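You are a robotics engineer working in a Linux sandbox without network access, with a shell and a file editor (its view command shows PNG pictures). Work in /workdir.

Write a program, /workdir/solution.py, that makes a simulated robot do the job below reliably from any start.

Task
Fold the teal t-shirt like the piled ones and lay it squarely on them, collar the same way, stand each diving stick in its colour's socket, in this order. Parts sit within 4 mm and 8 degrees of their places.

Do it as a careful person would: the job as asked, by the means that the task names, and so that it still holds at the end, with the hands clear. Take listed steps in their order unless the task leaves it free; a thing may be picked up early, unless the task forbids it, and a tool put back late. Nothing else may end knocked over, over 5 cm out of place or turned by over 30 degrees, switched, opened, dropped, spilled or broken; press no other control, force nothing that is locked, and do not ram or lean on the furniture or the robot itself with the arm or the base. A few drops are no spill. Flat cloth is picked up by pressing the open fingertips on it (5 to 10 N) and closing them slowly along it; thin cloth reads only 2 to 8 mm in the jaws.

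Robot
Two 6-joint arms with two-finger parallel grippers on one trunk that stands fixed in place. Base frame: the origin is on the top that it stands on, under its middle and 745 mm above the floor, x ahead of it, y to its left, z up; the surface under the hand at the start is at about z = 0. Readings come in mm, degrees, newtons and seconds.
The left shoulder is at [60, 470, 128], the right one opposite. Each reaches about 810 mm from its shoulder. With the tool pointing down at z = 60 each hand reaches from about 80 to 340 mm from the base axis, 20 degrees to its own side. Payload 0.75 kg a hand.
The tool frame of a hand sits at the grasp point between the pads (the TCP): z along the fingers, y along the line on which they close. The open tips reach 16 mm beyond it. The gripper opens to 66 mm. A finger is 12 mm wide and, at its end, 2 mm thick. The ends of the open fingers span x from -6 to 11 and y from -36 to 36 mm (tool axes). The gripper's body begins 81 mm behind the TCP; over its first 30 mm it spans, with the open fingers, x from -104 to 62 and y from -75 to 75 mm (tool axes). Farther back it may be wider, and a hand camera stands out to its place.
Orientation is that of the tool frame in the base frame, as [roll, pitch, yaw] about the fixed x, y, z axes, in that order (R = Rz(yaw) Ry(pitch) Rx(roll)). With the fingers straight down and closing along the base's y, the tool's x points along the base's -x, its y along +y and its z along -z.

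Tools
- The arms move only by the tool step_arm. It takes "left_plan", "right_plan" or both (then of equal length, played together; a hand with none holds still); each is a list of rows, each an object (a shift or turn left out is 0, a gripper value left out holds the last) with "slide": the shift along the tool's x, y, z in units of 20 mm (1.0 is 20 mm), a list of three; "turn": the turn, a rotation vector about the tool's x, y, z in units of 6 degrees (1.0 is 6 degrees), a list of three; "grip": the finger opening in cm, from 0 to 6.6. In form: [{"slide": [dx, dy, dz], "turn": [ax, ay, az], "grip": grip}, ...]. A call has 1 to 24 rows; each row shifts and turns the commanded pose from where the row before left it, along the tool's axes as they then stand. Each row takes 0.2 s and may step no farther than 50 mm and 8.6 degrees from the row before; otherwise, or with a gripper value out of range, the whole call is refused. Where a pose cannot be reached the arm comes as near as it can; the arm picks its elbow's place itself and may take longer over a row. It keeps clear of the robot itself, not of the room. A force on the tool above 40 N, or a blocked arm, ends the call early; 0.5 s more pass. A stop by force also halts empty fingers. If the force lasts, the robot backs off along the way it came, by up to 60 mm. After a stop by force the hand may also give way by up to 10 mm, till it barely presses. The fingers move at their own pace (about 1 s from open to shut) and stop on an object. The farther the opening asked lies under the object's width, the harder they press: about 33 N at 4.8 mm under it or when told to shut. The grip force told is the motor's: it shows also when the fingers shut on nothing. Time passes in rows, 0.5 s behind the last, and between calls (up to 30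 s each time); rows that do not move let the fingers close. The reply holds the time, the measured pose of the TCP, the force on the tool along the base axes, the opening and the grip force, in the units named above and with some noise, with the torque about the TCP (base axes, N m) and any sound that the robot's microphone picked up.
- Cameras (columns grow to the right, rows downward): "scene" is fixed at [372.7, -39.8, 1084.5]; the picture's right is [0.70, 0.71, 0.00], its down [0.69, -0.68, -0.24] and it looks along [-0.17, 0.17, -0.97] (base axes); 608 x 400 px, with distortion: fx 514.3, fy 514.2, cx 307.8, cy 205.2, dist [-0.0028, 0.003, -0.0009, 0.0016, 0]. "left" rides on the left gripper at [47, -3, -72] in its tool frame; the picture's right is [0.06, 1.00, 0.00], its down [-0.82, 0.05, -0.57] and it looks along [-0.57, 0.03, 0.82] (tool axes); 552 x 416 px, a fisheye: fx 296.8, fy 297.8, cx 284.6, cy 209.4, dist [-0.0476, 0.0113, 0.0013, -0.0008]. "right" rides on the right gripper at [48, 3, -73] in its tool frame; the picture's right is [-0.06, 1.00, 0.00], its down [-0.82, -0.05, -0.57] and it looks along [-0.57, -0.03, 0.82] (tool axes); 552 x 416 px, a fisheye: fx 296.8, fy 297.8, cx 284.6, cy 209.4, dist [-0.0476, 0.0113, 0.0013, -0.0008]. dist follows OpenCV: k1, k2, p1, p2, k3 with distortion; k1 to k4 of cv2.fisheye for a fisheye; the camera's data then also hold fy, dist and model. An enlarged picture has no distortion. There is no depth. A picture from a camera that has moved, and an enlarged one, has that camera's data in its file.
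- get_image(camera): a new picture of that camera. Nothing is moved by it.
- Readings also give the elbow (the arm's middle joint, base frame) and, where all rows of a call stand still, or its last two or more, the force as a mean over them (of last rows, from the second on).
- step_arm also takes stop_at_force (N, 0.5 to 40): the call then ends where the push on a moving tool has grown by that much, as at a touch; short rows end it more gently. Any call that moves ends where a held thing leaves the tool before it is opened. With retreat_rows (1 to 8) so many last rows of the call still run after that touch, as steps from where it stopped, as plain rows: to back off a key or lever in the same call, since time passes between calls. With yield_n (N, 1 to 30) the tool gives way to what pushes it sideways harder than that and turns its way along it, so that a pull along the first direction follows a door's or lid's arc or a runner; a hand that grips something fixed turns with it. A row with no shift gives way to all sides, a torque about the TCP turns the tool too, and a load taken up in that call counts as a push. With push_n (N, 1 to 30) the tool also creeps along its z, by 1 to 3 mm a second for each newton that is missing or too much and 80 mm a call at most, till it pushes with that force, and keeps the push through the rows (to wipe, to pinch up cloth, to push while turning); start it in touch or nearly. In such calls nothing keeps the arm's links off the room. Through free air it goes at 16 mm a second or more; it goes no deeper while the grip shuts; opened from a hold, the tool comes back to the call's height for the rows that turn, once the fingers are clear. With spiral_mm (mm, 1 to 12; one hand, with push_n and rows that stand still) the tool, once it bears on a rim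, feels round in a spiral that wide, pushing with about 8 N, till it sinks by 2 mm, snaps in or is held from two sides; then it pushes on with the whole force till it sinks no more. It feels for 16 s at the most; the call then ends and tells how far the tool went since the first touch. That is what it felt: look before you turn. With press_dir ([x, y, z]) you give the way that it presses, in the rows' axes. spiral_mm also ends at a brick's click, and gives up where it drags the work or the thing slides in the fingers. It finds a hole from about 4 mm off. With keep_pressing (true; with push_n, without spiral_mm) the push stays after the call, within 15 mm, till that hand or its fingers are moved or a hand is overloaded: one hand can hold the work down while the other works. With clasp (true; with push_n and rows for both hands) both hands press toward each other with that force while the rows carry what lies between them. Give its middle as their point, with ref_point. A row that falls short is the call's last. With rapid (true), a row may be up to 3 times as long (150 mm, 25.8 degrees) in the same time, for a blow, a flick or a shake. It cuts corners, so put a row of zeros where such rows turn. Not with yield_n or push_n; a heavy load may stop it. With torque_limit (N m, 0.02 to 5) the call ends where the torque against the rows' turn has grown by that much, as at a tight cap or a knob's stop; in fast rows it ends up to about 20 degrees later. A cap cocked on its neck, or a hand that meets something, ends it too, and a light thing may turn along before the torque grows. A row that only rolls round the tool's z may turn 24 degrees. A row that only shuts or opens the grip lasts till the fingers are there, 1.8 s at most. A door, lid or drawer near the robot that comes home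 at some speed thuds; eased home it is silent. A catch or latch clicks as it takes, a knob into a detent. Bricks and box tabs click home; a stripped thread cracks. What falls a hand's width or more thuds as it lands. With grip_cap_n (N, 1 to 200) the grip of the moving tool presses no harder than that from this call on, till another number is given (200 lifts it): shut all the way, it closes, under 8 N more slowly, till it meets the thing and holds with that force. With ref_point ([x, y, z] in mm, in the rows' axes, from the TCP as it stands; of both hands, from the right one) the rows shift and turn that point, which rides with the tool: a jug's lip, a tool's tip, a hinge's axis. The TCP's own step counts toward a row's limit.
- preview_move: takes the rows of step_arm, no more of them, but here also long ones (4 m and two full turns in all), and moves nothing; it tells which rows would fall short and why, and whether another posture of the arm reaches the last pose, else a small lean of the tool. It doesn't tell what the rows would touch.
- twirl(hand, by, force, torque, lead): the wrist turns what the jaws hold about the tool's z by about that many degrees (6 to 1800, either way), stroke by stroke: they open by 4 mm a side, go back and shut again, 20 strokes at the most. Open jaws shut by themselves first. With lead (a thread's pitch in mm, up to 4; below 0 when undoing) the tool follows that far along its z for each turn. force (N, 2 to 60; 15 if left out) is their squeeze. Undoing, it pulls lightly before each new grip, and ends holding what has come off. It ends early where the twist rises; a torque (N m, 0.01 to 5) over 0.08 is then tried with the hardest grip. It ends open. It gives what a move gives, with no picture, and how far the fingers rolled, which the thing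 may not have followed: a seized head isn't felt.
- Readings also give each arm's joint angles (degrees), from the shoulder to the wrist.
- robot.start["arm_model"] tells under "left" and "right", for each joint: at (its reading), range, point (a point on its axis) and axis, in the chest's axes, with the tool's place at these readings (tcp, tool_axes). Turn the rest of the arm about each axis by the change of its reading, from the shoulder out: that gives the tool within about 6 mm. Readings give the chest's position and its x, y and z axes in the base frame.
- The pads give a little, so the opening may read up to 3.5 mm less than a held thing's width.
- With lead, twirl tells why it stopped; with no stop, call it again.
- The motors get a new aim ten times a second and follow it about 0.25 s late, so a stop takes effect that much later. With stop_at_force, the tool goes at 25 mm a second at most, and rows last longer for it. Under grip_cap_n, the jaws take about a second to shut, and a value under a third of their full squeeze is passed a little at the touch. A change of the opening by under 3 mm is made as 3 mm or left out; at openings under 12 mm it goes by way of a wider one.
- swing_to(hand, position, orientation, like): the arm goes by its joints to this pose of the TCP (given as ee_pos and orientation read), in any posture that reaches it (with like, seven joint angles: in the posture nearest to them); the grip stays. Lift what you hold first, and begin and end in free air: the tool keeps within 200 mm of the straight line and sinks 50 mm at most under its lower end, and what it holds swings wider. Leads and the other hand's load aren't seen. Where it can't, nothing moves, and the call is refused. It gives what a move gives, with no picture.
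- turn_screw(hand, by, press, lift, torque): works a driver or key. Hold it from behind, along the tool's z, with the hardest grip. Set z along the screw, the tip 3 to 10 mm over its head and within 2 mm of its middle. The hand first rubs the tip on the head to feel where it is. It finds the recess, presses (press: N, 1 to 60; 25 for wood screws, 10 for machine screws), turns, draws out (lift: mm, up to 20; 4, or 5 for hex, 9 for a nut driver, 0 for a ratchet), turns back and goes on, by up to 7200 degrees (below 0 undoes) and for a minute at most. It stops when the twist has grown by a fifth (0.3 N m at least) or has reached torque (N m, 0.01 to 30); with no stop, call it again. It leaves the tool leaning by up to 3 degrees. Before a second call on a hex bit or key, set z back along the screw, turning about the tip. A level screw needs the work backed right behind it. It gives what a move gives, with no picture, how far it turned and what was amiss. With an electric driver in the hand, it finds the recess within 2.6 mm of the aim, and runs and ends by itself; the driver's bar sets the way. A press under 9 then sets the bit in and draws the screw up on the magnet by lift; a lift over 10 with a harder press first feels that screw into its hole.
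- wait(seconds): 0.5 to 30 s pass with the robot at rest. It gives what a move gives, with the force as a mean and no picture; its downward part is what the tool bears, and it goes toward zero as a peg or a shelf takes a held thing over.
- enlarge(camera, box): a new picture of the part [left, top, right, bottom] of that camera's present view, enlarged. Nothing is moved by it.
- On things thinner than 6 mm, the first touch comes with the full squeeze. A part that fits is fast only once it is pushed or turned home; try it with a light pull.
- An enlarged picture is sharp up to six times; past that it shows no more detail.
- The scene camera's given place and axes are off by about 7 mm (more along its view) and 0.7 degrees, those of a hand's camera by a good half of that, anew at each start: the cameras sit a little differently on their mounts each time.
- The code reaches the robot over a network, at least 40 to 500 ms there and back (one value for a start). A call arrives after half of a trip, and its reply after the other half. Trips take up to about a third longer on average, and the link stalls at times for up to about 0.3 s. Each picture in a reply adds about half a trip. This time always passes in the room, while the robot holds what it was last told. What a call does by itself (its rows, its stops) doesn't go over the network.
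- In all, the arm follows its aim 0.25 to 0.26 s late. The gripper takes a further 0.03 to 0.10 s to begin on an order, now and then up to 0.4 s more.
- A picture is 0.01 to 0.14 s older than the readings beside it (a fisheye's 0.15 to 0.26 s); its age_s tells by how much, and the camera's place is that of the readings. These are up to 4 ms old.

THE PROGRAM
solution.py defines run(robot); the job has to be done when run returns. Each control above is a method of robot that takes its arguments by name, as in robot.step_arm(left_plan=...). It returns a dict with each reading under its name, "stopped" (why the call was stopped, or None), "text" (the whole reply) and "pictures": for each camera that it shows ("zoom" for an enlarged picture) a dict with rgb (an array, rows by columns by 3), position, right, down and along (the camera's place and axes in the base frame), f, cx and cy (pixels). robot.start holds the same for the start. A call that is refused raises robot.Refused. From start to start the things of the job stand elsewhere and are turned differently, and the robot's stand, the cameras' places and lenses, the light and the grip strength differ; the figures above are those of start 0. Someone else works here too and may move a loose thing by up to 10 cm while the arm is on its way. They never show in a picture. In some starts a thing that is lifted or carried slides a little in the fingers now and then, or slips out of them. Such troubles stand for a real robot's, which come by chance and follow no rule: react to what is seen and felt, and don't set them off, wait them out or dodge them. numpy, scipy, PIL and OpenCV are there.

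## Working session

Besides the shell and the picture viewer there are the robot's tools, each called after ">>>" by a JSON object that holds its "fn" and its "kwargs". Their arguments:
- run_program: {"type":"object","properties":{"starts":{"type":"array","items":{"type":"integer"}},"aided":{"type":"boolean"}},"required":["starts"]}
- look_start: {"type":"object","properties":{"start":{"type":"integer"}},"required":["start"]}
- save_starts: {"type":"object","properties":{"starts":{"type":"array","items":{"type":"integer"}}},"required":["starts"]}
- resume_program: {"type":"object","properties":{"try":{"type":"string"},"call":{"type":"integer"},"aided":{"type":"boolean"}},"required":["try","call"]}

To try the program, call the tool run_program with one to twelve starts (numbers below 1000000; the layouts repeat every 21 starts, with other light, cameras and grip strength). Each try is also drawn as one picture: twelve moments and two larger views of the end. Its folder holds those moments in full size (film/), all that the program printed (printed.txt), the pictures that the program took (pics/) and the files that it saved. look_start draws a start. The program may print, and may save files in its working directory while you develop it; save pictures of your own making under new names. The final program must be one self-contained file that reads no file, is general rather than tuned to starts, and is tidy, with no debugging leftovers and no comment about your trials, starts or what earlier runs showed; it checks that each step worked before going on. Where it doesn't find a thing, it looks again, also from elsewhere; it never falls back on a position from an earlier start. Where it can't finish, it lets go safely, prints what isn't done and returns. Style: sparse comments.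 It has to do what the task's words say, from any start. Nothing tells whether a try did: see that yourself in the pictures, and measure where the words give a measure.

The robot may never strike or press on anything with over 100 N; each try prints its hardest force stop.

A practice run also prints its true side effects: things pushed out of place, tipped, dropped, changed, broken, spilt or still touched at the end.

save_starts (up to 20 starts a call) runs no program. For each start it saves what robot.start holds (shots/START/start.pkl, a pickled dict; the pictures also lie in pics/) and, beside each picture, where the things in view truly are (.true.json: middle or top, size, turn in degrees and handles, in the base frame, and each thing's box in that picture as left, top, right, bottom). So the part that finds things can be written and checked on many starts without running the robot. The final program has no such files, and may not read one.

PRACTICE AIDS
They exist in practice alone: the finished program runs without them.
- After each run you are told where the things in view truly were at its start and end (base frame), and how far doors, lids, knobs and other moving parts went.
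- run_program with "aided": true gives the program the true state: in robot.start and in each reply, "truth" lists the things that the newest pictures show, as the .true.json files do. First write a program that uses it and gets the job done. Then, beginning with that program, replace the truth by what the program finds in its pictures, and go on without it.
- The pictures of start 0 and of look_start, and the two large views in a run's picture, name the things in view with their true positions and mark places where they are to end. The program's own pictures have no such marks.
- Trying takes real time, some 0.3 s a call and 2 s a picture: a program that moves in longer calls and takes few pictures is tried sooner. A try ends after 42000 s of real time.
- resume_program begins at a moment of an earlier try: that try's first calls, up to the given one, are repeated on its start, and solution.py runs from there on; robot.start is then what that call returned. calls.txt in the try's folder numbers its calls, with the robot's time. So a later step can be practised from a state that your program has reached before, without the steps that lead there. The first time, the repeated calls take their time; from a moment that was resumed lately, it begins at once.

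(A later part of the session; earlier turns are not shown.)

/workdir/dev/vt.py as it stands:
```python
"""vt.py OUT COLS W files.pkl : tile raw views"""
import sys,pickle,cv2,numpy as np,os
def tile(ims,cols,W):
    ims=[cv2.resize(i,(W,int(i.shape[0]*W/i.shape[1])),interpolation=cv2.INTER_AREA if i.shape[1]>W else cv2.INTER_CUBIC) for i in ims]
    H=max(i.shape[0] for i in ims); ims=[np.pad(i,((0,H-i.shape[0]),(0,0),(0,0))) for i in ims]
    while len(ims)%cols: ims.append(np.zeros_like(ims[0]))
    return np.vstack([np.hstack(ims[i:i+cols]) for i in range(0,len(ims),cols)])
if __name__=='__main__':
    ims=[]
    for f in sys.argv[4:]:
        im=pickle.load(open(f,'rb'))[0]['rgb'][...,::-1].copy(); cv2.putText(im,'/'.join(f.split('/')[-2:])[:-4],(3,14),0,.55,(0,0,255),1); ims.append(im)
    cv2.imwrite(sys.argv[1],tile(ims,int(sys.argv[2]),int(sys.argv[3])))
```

>>> {"fn": "run_program", "kwargs": {"starts": [147,148,149,151,152,154,156,157,158,159,160,164], "aided": true}}

```text
start 147: the program ran to its end; ended at 401 s after 189 calls; force stops 0; side effects: none; picture: runs/021_start147/film.png
truly, at the start (base frame, mm): teal t-shirt middle [369.0, -128.0, 26.0], its own corners (two of the hem, then the upper outer ends) [[351.0, -121.0, 1.0], [385.0, -179.0, 1.0], [407.0, -215.0, 5.0], [302.0, -55.0, 1.0]], the middle of its top edge [370.0, -243.0, 1.0], 24% lying open; red diving stick middle [469.0, 410.0, 8.0], turned -30.0 degrees; yellow diving stick middle [521.0, 219.0, 8.0], turned 127.0 degrees; green diving stick middle [369.0, 235.0, 8.0], turned -38.0 degrees; blue diving stick middle [520.0, 443.0, 8.0], turned 0.0 degrees; pink diving stick middle [411.0, 403.0, 8.0], turned 88.0 degrees; purple diving stick middle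 [445.0, 158.0, 8.0], turned 153.0 degrees; diving stick stand middle [295.0, 435.0, 18.0], turned -180.0 degrees; folded white t-shirt middle [172.0, 189.0, 31.0], turned 79.0 degrees; folded orange t-shirt middle [175.0, 201.0, 10.0], turned 76.0 degrees
truly, at the end (base frame, mm): teal t-shirt middle [185.0, 192.0, 54.0], its own corners (two of the hem, then the upper outer ends) [[74.0, 109.0, 27.0], [128.0, 256.0, 56.0], [161.0, 254.0, 72.0], [147.0, 172.0, 59.0]], the middle of its top edge [56.0, 231.0, 36.0], 33% lying open; red diving stick middle [469.0, 410.0, 8.0], turned -30.0 degrees; yellow diving stick middle [521.0, 219.0, 8.0], turned 127.0 degrees; green diving stick middle [369.0, 235.0, 8.0], turned -38.0 degrees; blue diving stick middle [520.0, 443.0, 8.0], turned 0.0 degrees; pink diving stick middle [411.0, 403.0, 8.0], turned 88.0 degrees; purple diving stick middle [445.0, 158.0, 8.0], turned 153.0 degrees; diving stick stand middle [295.0, 435.0, 18.0], turned -180.0 degrees
Not done (t-shirt): dev time

start 148: the program ran to its end; ended at 357 s after 185 calls; force stops 0; side effects: none; picture: runs/021_start148/film.png
truly, at the start (base frame, mm): teal t-shirt middle [274.0, -259.0, 26.0], its own corners (two of the hem, then the upper outer ends) [[256.0, -263.0, 1.0], [316.0, -293.0, 1.0], [354.0, -312.0, 5.0], [179.0, -234.0, 1.0]], the middle of its top edge [337.0, -356.0, 1.0], 24% lying open; red diving stick middle [468.0, 310.0, 8.0], turned -30.0 degrees; yellow diving stick middle [526.0, 62.0, 8.0], turned 125.0 degrees; green diving stick middle [382.0, 171.0, 8.0], turned -25.0 degrees; blue diving stick middle [532.0, 211.0, 8.0], turned 6.0 degrees; pink diving stick middle [409.0, 329.0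, 8.0], turned 38.0 degrees; purple diving stick middle [465.0, 144.0, 8.0], turned 148.0 degrees; folded white t-shirt middle [210.0, 43.0, 31.0], turned 94.0 degrees; folded orange t-shirt middle [208.0, 49.0, 10.0], turned 92.0 degrees; diving stick stand middle [295.0, 335.0, 18.0], turned -180.0 degrees
truly, at the end (base frame, mm): teal t-shirt middle [219.0, 46.0, 53.0], its own corners (two of the hem, then the upper outer ends) [[120.0, -26.0, 47.0], [192.0, 140.0, 20.0], [182.0, 21.0, 54.0], [238.0, 32.0, 63.0]], the middle of its top edge [86.0, 48.0, 37.0], 34% lying open; red diving stick middle [468.0, 310.0, 8.0], turned -30.0 degrees; yellow diving stick middle [526.0, 62.0, 8.0], turned 14.0 degrees; green diving stick middle [382.0, 171.0, 8.0], turned -25.0 degrees; blue diving stick middle [532.0, 211.0, 8.0], turned 6.0 degrees; pink diving stick middle [409.0, 329.0, 8.0], turned 38.0 degrees; purple diving stick middle [465.0, 144.0, 8.0], turned 148.0 degrees; diving stick stand middle [295.0, 335.0, 18.0], turned -180.0 degrees
Not done (t-shirt): dev time

start 149: the program ran to its end; ended at 408 s after 249 calls; force stops 0; side effects: none; picture: runs/021_start149/film.png
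truly, at the start (base frame, mm): teal t-shirt middle [340.0, -396.0, 26.0], its own corners (two of the hem, then the upper outer ends) [[322.0, -392.0, 1.0], [364.0, -444.0, 1.0], [392.0, -476.0, 5.0], [264.0, -334.0, 1.0]], the middle of its top edge [359.0, -510.0, 1.0], 24% lying open; red diving stick middle [468.0, 210.0, 8.0], turned -30.0 degrees; yellow diving stick middle [519.0, 25.0, 8.0], turned 142.0 degrees; green diving stick middle [407.0, 59.0, 8.0], turned -17.0 degrees; blue diving stick middle [512.0, 196.0, 8.0], turned 12.0 degrees; pink diving stick middle [411.0, 208.0, 8.0], turned 30.0 degrees; purple diving stick middle [469.0, 35.0, 8.0], turned 173.0 degrees; folded white t-shirt middle [228.0, -49.0, 31.0], turned 76.0 degrees; folded orange t-shirt middle [232.0, -40.0, 10.0], turned 74.0 degrees; diving stick stand middle [295.0, 235.0, 18.0], turned -180.0 degrees
truly, at the end (base frame, mm): teal t-shirt middle [252.0, -70.0, 56.0], its own corners (two of the hem, then the upper outer ends) [[154.0, -121.0, 46.0], [174.0, -16.0, 47.0], [270.0, -34.0, 72.0], [253.0, -54.0, 56.0]], the middle of its top edge [128.0, -41.0, 43.0], 29% lying open; red diving stick middle [468.0, 210.0, 8.0], turned -30.0 degrees; yellow diving stick middle [519.0, 25.0, 8.0], turned 142.0 degrees; green diving stick middle [407.0, 59.0, 8.0], turned -17.0 degrees; blue diving stick middle [512.0, 196.0, 8.0], turned 12.0 degrees; pink diving stick middle [411.0, 208.0, 8.0], turned 30.0 degrees; purple diving stick middle [469.0, 35.0, 8.0], turned 173.0 degrees
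Not done (t-shirt): dev time

start 151: the program ran to its end; ended at 332 s after 185 calls; force stops 0; side effects: none; picture: runs/021_start151/film.png
truly, at the start (base frame, mm): teal t-shirt middle [342.0, -219.0, 26.0], its own corners (two of the hem, then the upper outer ends) [[323.0, -220.0, 1.0], [377.0, -260.0, 1.0], [411.0, -284.0, 5.0], [253.0, -177.0, 1.0]], the middle of its top edge [387.0, -325.0, 1.0], 24% lying open; red diving stick middle [456.0, 319.0, 8.0], turned -34.0 degrees; yellow diving stick middle [521.0, 144.0, 8.0], turned 132.0 degrees; green diving stick middle [407.0, 153.0, 8.0], turned -3.0 degrees; blue diving stick middle [511.0, 347.0, 8.0], turned -5.0 degrees; pink diving stick middle [403.0, 304.0, 8.0], turned 53.0 degrees; purple diving stick middle [466.0, 106.0, 8.0], turned 159.0 degrees; diving stick stand middle [295.0, 335.0, 18.0], turned -180.0 degrees; folded white t-shirt middle [203.0, 113.0, 31.0], turned 93.0 degrees; folded orange t-shirt middle [202.0, 120.0, 10.0], turned 91.0 degrees
truly, at the end (base frame, mm): teal t-shirt middle [201.0, 109.0, 52.0], its own corners (two of the hem, then the upper outer ends) [[118.0, 62.0, 47.0], [134.0, 141.0, 48.0], [214.0, 97.0, 49.0], [105.0, 13.0, 30.0]], the middle of its top edge [82.0, 155.0, 20.0], 32% lying open; red diving stick middle [456.0, 319.0, 8.0], turned -34.0 degrees; yellow diving stick middle [521.0, 144.0, 8.0], turned 132.0 degrees; green diving stick middle [407.0, 153.0, 8.0], turned -3.0 degrees; blue diving stick middle [511.0, 347.0, 8.0], turned -5.0 degrees; pink diving stick middle [403.0, 304.0, 8.0], turned 53.0 degrees; purple diving stick middle [466.0, 106.0, 8.0], turned -7.0 degrees; diving stick stand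 middle [295.0, 335.0, 18.0], turned -180.0 degrees
Not done (t-shirt): dev time

start 152: the program ran to its end; ended at 354 s after 187 calls; force stops 0; side effects: none; picture: runs/021_start152/film.png
truly, at the start (base frame, mm): teal t-shirt middle [271.0, -158.0, 26.0], its own corners (two of the hem, then the upper outer ends) [[252.0, -157.0, 1.0], [302.0, -201.0, 1.0], [335.0, -229.0, 5.0], [185.0, -109.0, 1.0]], the middle of its top edge [308.0, -267.0, 1.0], 24% lying open; red diving stick middle [460.0, 346.0, 8.0], turned -33.0 degrees; yellow diving stick middle [510.0, 197.0, 8.0], turned 117.0 degrees; green diving stick middle [400.0, 123.0, 8.0], turned 3.0 degrees; blue diving stick middle [518.0, 356.0, 8.0], turned 1.0 degrees; pink diving stick middle [411.0, 352.0, 8.0], turned 26.0 degrees; purple diving stick middle [470.0, 210.0, 8.0], turned 162.0 degrees; diving stick stand middle [295.0, 385.0, 18.0], turned -180.0 degrees; folded white t-shirt middle [214.0, 91.0, 31.0], turned 113.0 degrees; folded orange t-shirt middle [212.0, 100.0, 10.0], turned 111.0 degrees
truly, at the end (base frame, mm): teal t-shirt middle [246.0, 108.0, 60.0], its own corners (two of the hem, then the upper outer ends) [[190.0, 22.0, 47.0], [191.0, 148.0, 47.0], [232.0, 91.0, 56.0], [252.0, 139.0, 56.0]], the middle of its top edge [116.0, 52.0, 43.0], 25% lying open; red diving stick middle [460.0, 346.0, 8.0], turned -33.0 degrees; yellow diving stick middle [510.0, 197.0, 8.0], turned 117.0 degrees; green diving stick middle [400.0, 123.0, 8.0], turned 20.0 degrees; blue diving stick middle [518.0, 356.0, 8.0], turned 1.0 degrees; pink diving stick middle [411.0, 352.0, 8.0], turned 26.0 degrees; purple diving stick middle [470.0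, 210.0, 8.0], turned 162.0 degrees; diving stick stand middle [295.0, 385.0, 18.0], turned -180.0 degrees

start 154: the program ran to its end; ended at 339 s after 191 calls; force stops 0; side effects: none; picture: runs/021_start154/film.png
truly, at the start (base frame, mm): teal t-shirt middle [315.0, -267.0, 26.0], its own corners (two of the hem, then the upper outer ends) [[296.0, -268.0, 1.0], [348.0, -309.0, 1.0], [382.0, -335.0, 5.0], [226.0, -223.0, 1.0]], the middle of its top edge [357.0, -374.0, 1.0], 24% lying open; red diving stick middle [456.0, 309.0, 8.0], turned -29.0 degrees; yellow diving stick middle [520.0, 110.0, 8.0], turned 113.0 degrees; green diving stick middle [419.0, 51.0, 8.0], turned -14.0 degrees; blue diving stick middle [504.0, 354.0, 8.0], turned 15.0 degrees; pink diving stick middle [403.0, 356.0, 8.0], turned 21.0 degrees; purple diving stick middle [466.0, 115.0, 8.0], turned 165.0 degrees; folded white t-shirt middle [243.0, 78.0, 31.0], turned 86.0 degrees; folded orange t-shirt middle [245.0, 91.0, 10.0], turned 83.0 degrees; diving stick stand middle [295.0, 335.0, 18.0], turned -180.0 degrees
truly, at the end (base frame, mm): teal t-shirt middle [249.0, 73.0, 51.0], its own corners (two of the hem, then the upper outer ends) [[183.0, 20.0, 51.0], [234.0, 148.0, 43.0], [259.0, 79.0, 58.0], [194.0, -25.0, 6.0]], the middle of its top edge [124.0, 119.0, 14.0], 34% lying open; red diving stick middle [456.0, 309.0, 8.0], turned -29.0 degrees; yellow diving stick middle [520.0, 110.0, 8.0], turned 113.0 degrees; green diving stick middle [391.0, 44.0, 8.0], turned 143.0 degrees; blue diving stick middle [504.0, 354.0, 8.0], turned 15.0 degrees; pink diving stick middle [403.0, 356.0, 8.0], turned 21.0 degrees; purple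 diving stick middle [466.0, 115.0, 8.0], turned 165.0 degrees; diving stick stand middle [295.0, 335.0, 18.0], turned -180.0 degrees
Not done (t-shirt): dev time

start 156: the program ran to its end; ended at 518 s after 273 calls; force stops 0; side effects: none; picture: runs/021_start156/film.png
truly, at the start (base frame, mm): teal t-shirt middle [336.0, -294.0, 26.0], its own corners (two of the hem, then the upper outer ends) [[318.0, -291.0, 1.0], [361.0, -342.0, 1.0], [388.0, -374.0, 5.0], [259.0, -233.0, 1.0]], the middle of its top edge [356.0, -408.0, 1.0], 24% lying open; red diving stick middle [460.0, 200.0, 8.0], turned -34.0 degrees; yellow diving stick middle [527.0, 49.0, 8.0], turned 117.0 degrees; green diving stick middle [425.0, 51.0, 8.0], turned -8.0 degrees; blue diving stick middle [528.0, 219.0, 8.0], turned 10.0 degrees; pink diving stick middle [416.0, 249.0, 8.0], turned 54.0 degrees; purple diving stick middle [483.0, 38.0, 8.0], turned 161.0 degrees; folded white t-shirt middle [217.0, -27.0, 31.0], turned 82.0 degrees; folded orange t-shirt middle [220.0, -13.0, 10.0], turned 79.0 degrees; diving stick stand middle [295.0, 235.0, 18.0], turned -180.0 degrees
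truly, at the end (base frame, mm): teal t-shirt middle [220.0, -43.0, 55.0], its own corners (two of the hem, then the upper outer ends) [[145.0, -79.0, 46.0], [149.0, 46.0, 31.0], [190.0, 65.0, 25.0], [245.0, -34.0, 58.0]], the middle of its top edge [101.0, -23.0, 43.0], 30% lying open; red diving stick middle [460.0, 200.0, 8.0], turned -34.0 degrees; yellow diving stick middle [527.0, 49.0, 8.0], turned 160.0 degrees; green diving stick middle [425.0, 51.0, 8.0], turned -8.0 degrees; blue diving stick middle [528.0, 219.0, 8.0], turned 10.0 degrees; pink diving stick middle [416.0, 249.0, 8.0], turned 54.0 degrees; purple diving stick middle [483.0, 38.0, 8.0], turned 7.0 degrees
Not done (t-shirt): dev time

start 157: the program ran to its end; ended at 392 s after 206 calls; force stops 0; side effects: none; picture: runs/021_start157/film.png
truly, at the start (base frame, mm): teal t-shirt middle [312.0, -397.0, 26.0], its own corners (two of the hem, then the upper outer ends) [[293.0, -394.0, 1.0], [338.0, -443.0, 1.0], [368.0, -473.0, 5.0], [231.0, -339.0, 1.0]], the middle of its top edge [337.0, -509.0, 1.0], 24% lying open; red diving stick middle [468.0, 210.0, 8.0], turned -30.0 degrees; yellow diving stick middle [517.0, 15.0, 8.0], turned 115.0 degrees; green diving stick middle [421.0, 27.0, 8.0], turned -13.0 degrees; blue diving stick middle [516.0, 198.0, 8.0], turned 2.0 degrees; pink diving stick middle [414.0, 202.0, 8.0], turned 52.0 degrees; purple diving stick middle [470.0, 60.0, 8.0], turned 162.0 degrees; diving stick stand middle [295.0, 235.0, 18.0], turned -180.0 degrees; folded white t-shirt middle [240.0, -64.0, 31.0], turned 115.0 degrees; folded orange t-shirt middle [237.0, -54.0, 10.0], turned 113.0 degrees
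truly, at the end (base frame, mm): teal t-shirt middle [251.0, -61.0, 50.0], its own corners (two of the hem, then the upper outer ends) [[205.0, -195.0, 51.0], [150.0, -69.0, 49.0], [186.0, 62.0, 1.0], [225.0, -50.0, 63.0]], the middle of its top edge [141.0, -120.0, 38.0], 33% lying open; red diving stick middle [468.0, 210.0, 8.0], turned -30.0 degrees; yellow diving stick middle [517.0, 15.0, 8.0], turned -5.0 degrees; green diving stick middle [421.0, 27.0, 8.0], turned -13.0 degrees; blue diving stick middle [516.0, 198.0, 8.0], turned 2.0 degrees; pink diving stick middle [414.0, 202.0, 8.0], turned 52.0 degrees; purple diving stick middle [470.0, 60.0, 8.0], turned 162.0 degrees
Not done (t-shirt): dev time

start 158: the program ran to its end; ended at 314 s after 178 calls; force stops 0; side effects: none; picture: runs/021_start158/film.png
truly, at the start (base frame, mm): teal t-shirt middle [376.0, -153.0, 26.0], its own corners (two of the hem, then the upper outer ends) [[357.0, -155.0, 1.0], [414.0, -191.0, 1.0], [450.0, -212.0, 5.0], [283.0, -119.0, 1.0]], the middle of its top edge [430.0, -255.0, 1.0], 24% lying open; red diving stick middle [459.0, 369.0, 8.0], turned -34.0 degrees; yellow diving stick middle [518.0, 158.0, 8.0], turned 132.0 degrees; green diving stick middle [427.0, 201.0, 8.0], turned -17.0 degrees; blue diving stick middle [507.0, 351.0, 8.0], turned -2.0 degrees; pink diving stick middle [419.0, 377.0, 8.0], turned 27.0 degrees; purple diving stick middle [470.0, 210.0, 8.0], turned 162.0 degrees; diving stick stand middle [295.0, 385.0, 18.0], turned -180.0 degrees; folded white t-shirt middle [240.0, 145.0, 31.0], turned 123.0 degrees; folded orange t-shirt middle [238.0, 156.0, 10.0], turned 121.0 degrees
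truly, at the end (base frame, mm): teal t-shirt middle [260.0, 171.0, 57.0], its own corners (two of the hem, then the upper outer ends) [[250.0, 39.0, 23.0], [149.0, 154.0, 47.0], [182.0, 213.0, 53.0], [283.0, 194.0, 67.0]], the middle of its top edge [159.0, 100.0, 43.0], 30% lying open; red diving stick middle [459.0, 369.0, 8.0], turned -34.0 degrees; yellow diving stick middle [518.0, 158.0, 8.0], turned 132.0 degrees; green diving stick middle [427.0, 201.0, 8.0], turned -17.0 degrees; blue diving stick middle [507.0, 351.0, 8.0], turned -2.0 degrees; pink diving stick middle [419.0, 377.0, 8.0], turned 27.0 degrees; purple diving stick middle [470.0, 210.0, 8.0], turned 162.0 degrees; diving stick stand middle [295.0, 385.0, 18.0], turned -180.0 degrees
Not done (t-shirt): dev time

start 159: the program ran to its end; ended at 422 s after 259 calls; force stops 0; side effects: none; picture: runs/021_start159/film.png
truly, at the start (base frame, mm): teal t-shirt middle [291.0, -342.0, 26.0], its own corners (two of the hem, then the upper outer ends) [[273.0, -337.0, 1.0], [311.0, -392.0, 1.0], [335.0, -426.0, 5.0], [219.0, -274.0, 1.0]], the middle of its top edge [300.0, -457.0, 1.0], 24% lying open; red diving stick middle [468.0, 210.0, 8.0], turned -30.0 degrees; yellow diving stick middle [526.0, 53.0, 8.0], turned 124.0 degrees; green diving stick middle [397.0, 31.0, 8.0], turned 4.0 degrees; blue diving stick middle [517.0, 226.0, 8.0], turned 7.0 degrees; pink diving stick middle [416.0, 226.0, 8.0], turned 46.0 degrees; purple diving stick middle [468.0, -7.0, 8.0], turned 161.0 degrees; folded white t-shirt middle [207.0, -74.0, 31.0], turned 109.0 degrees; diving stick stand middle [295.0, 235.0, 18.0], turned -180.0 degrees; folded orange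 t-shirt middle [204.0, -69.0, 10.0], turned 107.0 degrees
truly, at the end (base frame, mm): teal t-shirt middle [218.0, -71.0, 53.0], its own corners (two of the hem, then the upper outer ends) [[147.0, -190.0, 32.0], [117.0, -6.0, 48.0], [142.0, -39.0, 61.0], [209.0, -31.0, 47.0]], the middle of its top edge [102.0, -97.0, 43.0], 31% lying open; red diving stick middle [468.0, 210.0, 8.0], turned -30.0 degrees; yellow diving stick middle [526.0, 53.0, 8.0], turned 124.0 degrees; green diving stick middle [392.0, 38.0, 8.0], turned 16.0 degrees; blue diving stick middle [517.0, 226.0, 8.0], turned 7.0 degrees; pink diving stick middle [416.0, 226.0, 8.0], turned 46.0 degrees; purple diving stick middle [468.0, -7.0, 8.0], turned -5.0 degrees
Not done (t-shirt): dev time

start 160: the program ran to its end; ended at 358 s after 184 calls; force stops 0; side effects: none; picture: runs/021_start160/film.png
truly, at the start (base frame, mm): teal t-shirt middle [355.0, -227.0, 26.0], its own corners (two of the hem, then the upper outer ends) [[337.0, -235.0, 1.0], [402.0, -253.0, 1.0], [443.0, -263.0, 5.0], [256.0, -220.0, 1.0]], the middle of its top edge [435.0, -310.0, 1.0], 24% lying open; red diving stick middle [374.0, 196.0, 8.0], turned -30.0 degrees; yellow diving stick middle [514.0, 112.0, 8.0], turned 129.0 degrees; green diving stick middle [421.0, 124.0, 8.0], turned -19.0 degrees; blue diving stick middle [510.0, 274.0, 8.0], turned 10.0 degrees; pink diving stick middle [436.0, 312.0, 8.0], turned 35.0 degrees; purple diving stick middle [470.0, 160.0, 8.0], turned 162.0 degrees; folded white t-shirt middle [191.0, 134.0, 31.0], turned 81.0 degrees; folded orange t-shirt middle [194.0, 148.0, 10.0], turned 79.0 degrees; diving stick stand middle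 [295.0, 335.0, 18.0], turned -180.0 degrees
truly, at the end (base frame, mm): teal t-shirt middle [206.0, 133.0, 59.0], its own corners (two of the hem, then the upper outer ends) [[150.0, 93.0, 54.0], [130.0, 203.0, 46.0], [203.0, 114.0, 74.0], [219.0, 135.0, 65.0]], the middle of its top edge [79.0, 154.0, 43.0], 27% lying open; red diving stick middle [374.0, 196.0, 8.0], turned -30.0 degrees; yellow diving stick middle [514.0, 112.0, 8.0], turned -172.0 degrees; green diving stick middle [421.0, 124.0, 8.0], turned -19.0 degrees; blue diving stick middle [510.0, 274.0, 8.0], turned 10.0 degrees; pink diving stick middle [436.0, 312.0, 8.0], turned 35.0 degrees; purple diving stick middle [470.0, 160.0, 8.0], turned 162.0 degrees; diving stick stand middle [295.0, 335.0, 18.0], turned -180.0 degrees

start 164: the program ran to its end; ended at 380 s after 214 calls; force stops 0; side effects: none; picture: runs/021_start164/film.png
truly, at the start (base frame, mm): teal t-shirt middle [298.0, -63.0, 26.0], its own corners (two of the hem, then the upper outer ends) [[280.0, -67.0, 1.0], [339.0, -98.0, 1.0], [377.0, -117.0, 5.0], [203.0, -36.0, 1.0]], the middle of its top edge [360.0, -161.0, 1.0], 24% lying open; red diving stick middle [419.0, 460.0, 8.0], turned -30.0 degrees; yellow diving stick middle [469.0, 306.0, 8.0], turned 138.0 degrees; green diving stick middle [318.0, 198.0, 8.0], turned -23.0 degrees; blue diving stick middle [467.0, 455.0, 8.0], turned 3.0 degrees; pink diving stick middle [377.0, 456.0, 8.0], turned 90.0 degrees; purple diving stick middle [313.0, 336.0, 8.0], turned 144.0 degrees; diving stick stand middle [245.0, 485.0, 18.0], turned -180.0 degrees
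truly, at the end (base frame, mm): teal t-shirt middle [109.0, 196.0, 58.0], its own corners (two of the hem, then the upper outer ends) [[57.0, 114.0, 54.0], [35.0, 239.0, 45.0], [84.0, 183.0, 61.0], [119.0, 200.0, 46.0]], the middle of its top edge [-31.0, 217.0, 35.0], 29% lying open; red diving stick middle [419.0, 460.0, 8.0], turned -30.0 degrees; yellow diving stick middle [469.0, 306.0, 8.0], turned 138.0 degrees; green diving stick middle [318.0, 198.0, 8.0], turned -11.0 degrees; blue diving stick middle [467.0, 455.0, 8.0], turned 3.0 degrees; pink diving stick middle [377.0, 456.0, 8.0], turned 90.0 degrees; purple diving stick middle [313.0, 336.0, 8.0], turned 144.0 degrees; diving stick stand middle [245.0, 485.0, 18.0], turned -180.0 degrees
Not done (t-shirt): dev time
```

```bash
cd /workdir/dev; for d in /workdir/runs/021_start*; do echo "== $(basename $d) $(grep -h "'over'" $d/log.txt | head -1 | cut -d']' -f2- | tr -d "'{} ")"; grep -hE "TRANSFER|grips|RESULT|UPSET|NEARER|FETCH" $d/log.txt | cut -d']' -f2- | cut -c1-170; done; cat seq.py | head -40
```

```text
== 021_start147 first:35,line:68,sleeve:80,over:40,apart:56,hem:30,behind:25
 TRANSFER size 220.7 200.8 angle -1.0 bias [0.0, 0.0]
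   grips [17.7, 23.2] [52.7, -55.9] free [181.0, 175.5] costs [72.9, 82.3, 106.8]
 RESULT size [226.4, 216.8] overhang far,left,near,right [-6.4, 23.0, 8.9, 13.1] angle -5.0 collar None 4.180807 face True
== 021_start148 first:35,line:68,sleeve:80,over:46,apart:64,hem:38,behind:25
 TRANSFER size 219.4 207.8 angle -4.5 bias [0.0, 0.0]
   grips [18.1, 28.8] [55.0, -65.7] free [176.3, 165.6] costs [52.6, 76.5, 98.8]
 RESULT size [229.0, 251.8] overhang far,left,near,right [1.0, 33.7, 5.2, 32.9] angle -5.0 collar None 4.1536694 face True
== 021_start149 first:35,line:68,sleeve:80,over:46,apart:64,hem:30,behind:25
 FETCH [104.3, -211.1] [19.7, 15.1] by [151.9, -174.6]
 FETCH [125.6, -152.5] [-17.6, -19.5] by [125.6, -152.5]
 UPSET the shirt slipped out of the fingers
 NEARER 343.0 15.4
 NEARER 27.6 20.6
 NEARER 321.8 9.3
 TRANSFER size 221.9 205.6 angle 4.5 bias [0.0, 0.0]
   grips [31.4, 21.8] [54.8, -62.6] free [165.4, 175.1] costs [182.3, 204.5, 228.9]
 RESULT size [224.8, 220.5] overhang far,left,near,right [7.2, 8.8, -6.6, 21.3] angle 2.0 collar [-11.7, -4.5] 3.8209264 face True
== 021_start151 first:35,line:64,sleeve:80,over:52,apart:56,hem:38,behind:25
 TRANSFER size 215.4 182.9 angle -1.0 bias [0.0, 0.0]
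   grips [21.9, 24.2] [57.4, -55.1] free [166.1, 163.9] costs [53.5, 75.1, 99.2]
 RESULT size [227.9, 210.6] overhang far,left,near,right [-13.0, 19.1, 14.4, 3.6] angle -3.5 collar None 4.3180737 face True
== 021_start152 first:35,line:68,sleeve:80,over:52,apart:64,hem:30,behind:25
 UPSET the shirt has been moved
 TRANSFER size 220.2 183.9 angle 5.5 bias [0.0, 0.0]
   grips [22.9, 22.1] [60.2, -67.1] free [168.7, 169.6] costs [41.5, 65.7, 89.7]
 RESULT size [243.1, 187.1] overhang far,left,near,right [9.2, -2.0, 3.9, 0.7] angle -0.5 collar [-11.4, -5.1] 2.6816196 face True
== 021_start154 first:35,line:64,sleeve:80,over:46,apart:56,hem:30,behind:25
 TRANSFER size 233.3 191.1 angle 8.5 bias [0.0, 0.0]
   grips [21.3, 18.8] [62.3, -46.7] free [187.9, 190.4] costs [144.1, 166.4, 191.2]
 RESULT size [250.0, 210.3] overhang far,left,near,right [4.6, 12.4, 17.9, 9.5] angle 1.0 collar [-7.7, 41.9] 2.5426888 face True
== 021_start156 first:35,line:68,sleeve:80,over:40,apart:64,hem:38,behind:25
 FETCH [100.0, -204.0] [24.0, -8.0] by [346.8, -286.0]
 FETCH [117.3, -213.1] [-1.3, 25.1] by [117.3, -213.1]
 NEARER 40.4 11.2
 NEARER 317.4 28.2
 TRANSFER size 213.4 212.0 angle 4.0 bias [0.0, 0.0]
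   grips [19.4, 16.3] [54.8, -59.5] free [173.1, 176.3] costs [199.8, 224.7, 249.7]
 RESULT size [223.1, 236.5] overhang far,left,near,right [10.0, 15.7, 5.4, 18.9] angle 9.5 collar [-11.8, -8.8] 3.307482 face True
== 021_start157 first:35,line:64,sleeve:80,over:46,apart:64,hem:38,behind:25
 NEARER 28.1 22.5
 NEARER 331.3 10.2
 TRANSFER size 212.6 200.4 angle -0.5 bias [0.0, 0.0]
   grips [23.9, 19.7] [56.7, -62.9] free [164.1, 168.3] costs [192.7, 213.3, 231.9]
 RESULT size [212.5, 272.9] overhang far,left,near,right [-11.4, 63.7, -2.6, 18.8] angle 1.5 collar [-12.7, -9.3] 3.441401 face True
== 021_start158 first:35,line:68,sleeve:80,over:46,apart:56,hem:38,behind:25
 TRANSFER size 215.3 195.7 angle -2.5 bias [0.0, 0.0]
   grips [20.0, 21.3] [55.7, -55.6] free [171.4, 170.1] costs [64.3, 89.0, 113.9]
 RESULT size [219.9, 222.3] overhang far,left,near,right [4.7, 13.2, -7.8, 15.0] angle 3.0 collar [-6.5, 5.2] 3.581463 face True
== 021_start159 first:35,line:68,sleeve:80,over:40,apart:64,hem:30,behind:25
 FETCH [72.7, -253.7] [75.3, 89.7] by [182.0, -123.5]
 FETCH [88.4, -239.1] [59.6, 75.1] by [113.2, -207.8]
 NEARER 49.2 41.1
 TRANSFER size 221.7 205.5 angle 1.5 bias [0.0, 0.0]
   grips [19.5, 15.9] [62.1, -61.5] free [181.3, 184.9] costs [189.0, 209.5, 230.5]
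 RESULT size [221.6, 219.3] overhang far,left,near,right [-11.8, 15.8, 4.4, 14.5] angle 0.0 collar [-9.0, -3.4] 3.130802 face True
== 021_start160 first:35,line:64,sleeve:80,over:40,apart:56,hem:38,behind:25
 TRANSFER size 215.9 172.3 angle -10.5 bias [0.0, 0.0]
   grips [17.3, 19.5] [52.2, -55.2] free [175.2, 173.0] costs [66.8, 81.1, 102.0]
 RESULT size [227.9, 195.1] overhang far,left,near,right [-11.0, 5.4, 6.4, 3.0] angle -2.0 collar [-11.6, -3.8] 3.25116 face True
== 021_start164 first:35,line:68,sleeve:80,over:46,apart:56,hem:30,behind:25
 TRANSFER size 226.7 182.8 angle -1.5 bias [0.0, 0.0]
   grips [18.7, 19.4] [54.0, -55.6] free [184.1, 183.4] costs [101.2, 108.1, 123.1]
 RESULT size [235.5, 207.9] overhang far,left,near,right [-3.0, 5.7, 12.3, 19.5] angle -5.5 collar None 4.480775 face True
"""seq.py OUT RUN W N from_tag starts.. : per start one row with the N shirt surveys from the one just before the first from_tag on"""
import sys,re; sys.path.insert(0,'/workdir/dev')
from sv import *
out,run,W,N,tag=sys.argv[1:6]; ims=[]; R=int(os.environ.get('R',290))
for k in sys.argv[6:]:
    d=f'/workdir/runs/{run}_start{k}'; L=open(d+'/log.txt').read().split('\n'); fs=[]; on=False
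    for i,l in enumerate(L):
        if '] survey' in l and '] pile' not in L[i+1]:
            f=f'{d}/s{int(l[1:].split()[0]):03d}.pkl'; fs=fs+[f] if on else [f]
        if re.search(tag,l): on=True
    fs=fs[:int(N)] if on else []
    ims+=[draw(f,R=R) for f in fs]+[np.zeros((2*R,2*R,3),np.uint8)]*(int(N)-len(fs))
cv2.imwrite(out,tile(ims,int(N),int(W)))
```

```bash
cd /workdir/dev; R=250 python seq.py /tmp/a.png 021 380 5 '  body' 147 148 151 152; R=250 python seq.py /tmp/b.png 021 380 5 '  body' 154 158 160 164; cat sv.py | head -30; for k in 147 148 151 152 154 158 160 164; do echo $k $(grep -A14 "TRANSFER" /workdir/runs/021_start$k/log.txt | grep -E "\] shut" | sed 's/.* w/w/' | tr '\n' ' '); done
```

```text
"""sv.py OUT COLS W files(sNNN.pkl) : tile surveys with truth"""
import sys,pickle; sys.path.insert(0,'/workdir/dev')
from sol import *
from vt import tile
def read(f):
    d=pickle.load(open(f,'rb')); rgb=d[0]
    if rgb.shape[0]<DESK.shape[0]: rgb=np.pad(rgb,((DESK.shape[0]-rgb.shape[0],0),(0,0),(0,0)))
    return (rgb,)+tuple(d[1:])
def blob(f):
    rgb,o,t,z=read(f)[:4]; b=Blob(o,rgb.astype(np.float32),np.ones(DESK.shape,bool)); b.truth=t; return b
def draw(f,marks=(),R=290,lines=()):
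    rgb,o,t,z=read(f)[:4]; S=2
    im=cv2.resize(np.clip(rgb[...,::-1]*1.35,0,255).astype(np.uint8),None,fx=S,fy=S,interpolation=cv2.INTER_CUBIC)
    if t:
        for q,col in zip(t['own_corners']+[t['neck']],[(255,0,0),(255,255,255),(0,255,0),(0,255,255),(0,0,255)]): cv2.circle(im,tuple(map(int,DESK.pixels(q)*S)),6,col,2)
    px=lambda q:(((vec(q)[...,:2]-DESK.low)/DESK.step)[...,::-1]*S).round().astype(np.int32)
    for q in marks: cv2.drawMarker(im,tuple(map(int,px(q))),(255,0,255),0,14,2)
    for l in lines: cv2.polylines(im,[px(l)],False,(0,255,255),1)
    c=DESK.pixels((o.max(0)+o.min(0))/2)*S; im=np.pad(im,((R,R),(R,R),(0,0)))[c[1]:c[1]+2*R,c[0]:c[0]+2*R].copy()
    cv2.putText(im,f.split('start')[-1][:-4]+' '+str(o.mean(0).round().astype(int)),(5,25),0,.9,(0,0,255),2); return im
if __name__=='__main__':
    cv2.imwrite(sys.argv[1],tile([draw(f) for f in sys.argv[4:]],int(sys.argv[2]),int(sys.argv[3])))
147 w8.7 g33.2
148 w6.2 g21.5
151 w9.6 g32.1
152 w10.2 g30.2
154 w7.6 g17.2
158 w8.4 g25.3
160 w8.7 g26.5
164 w10.9 g25.2
```

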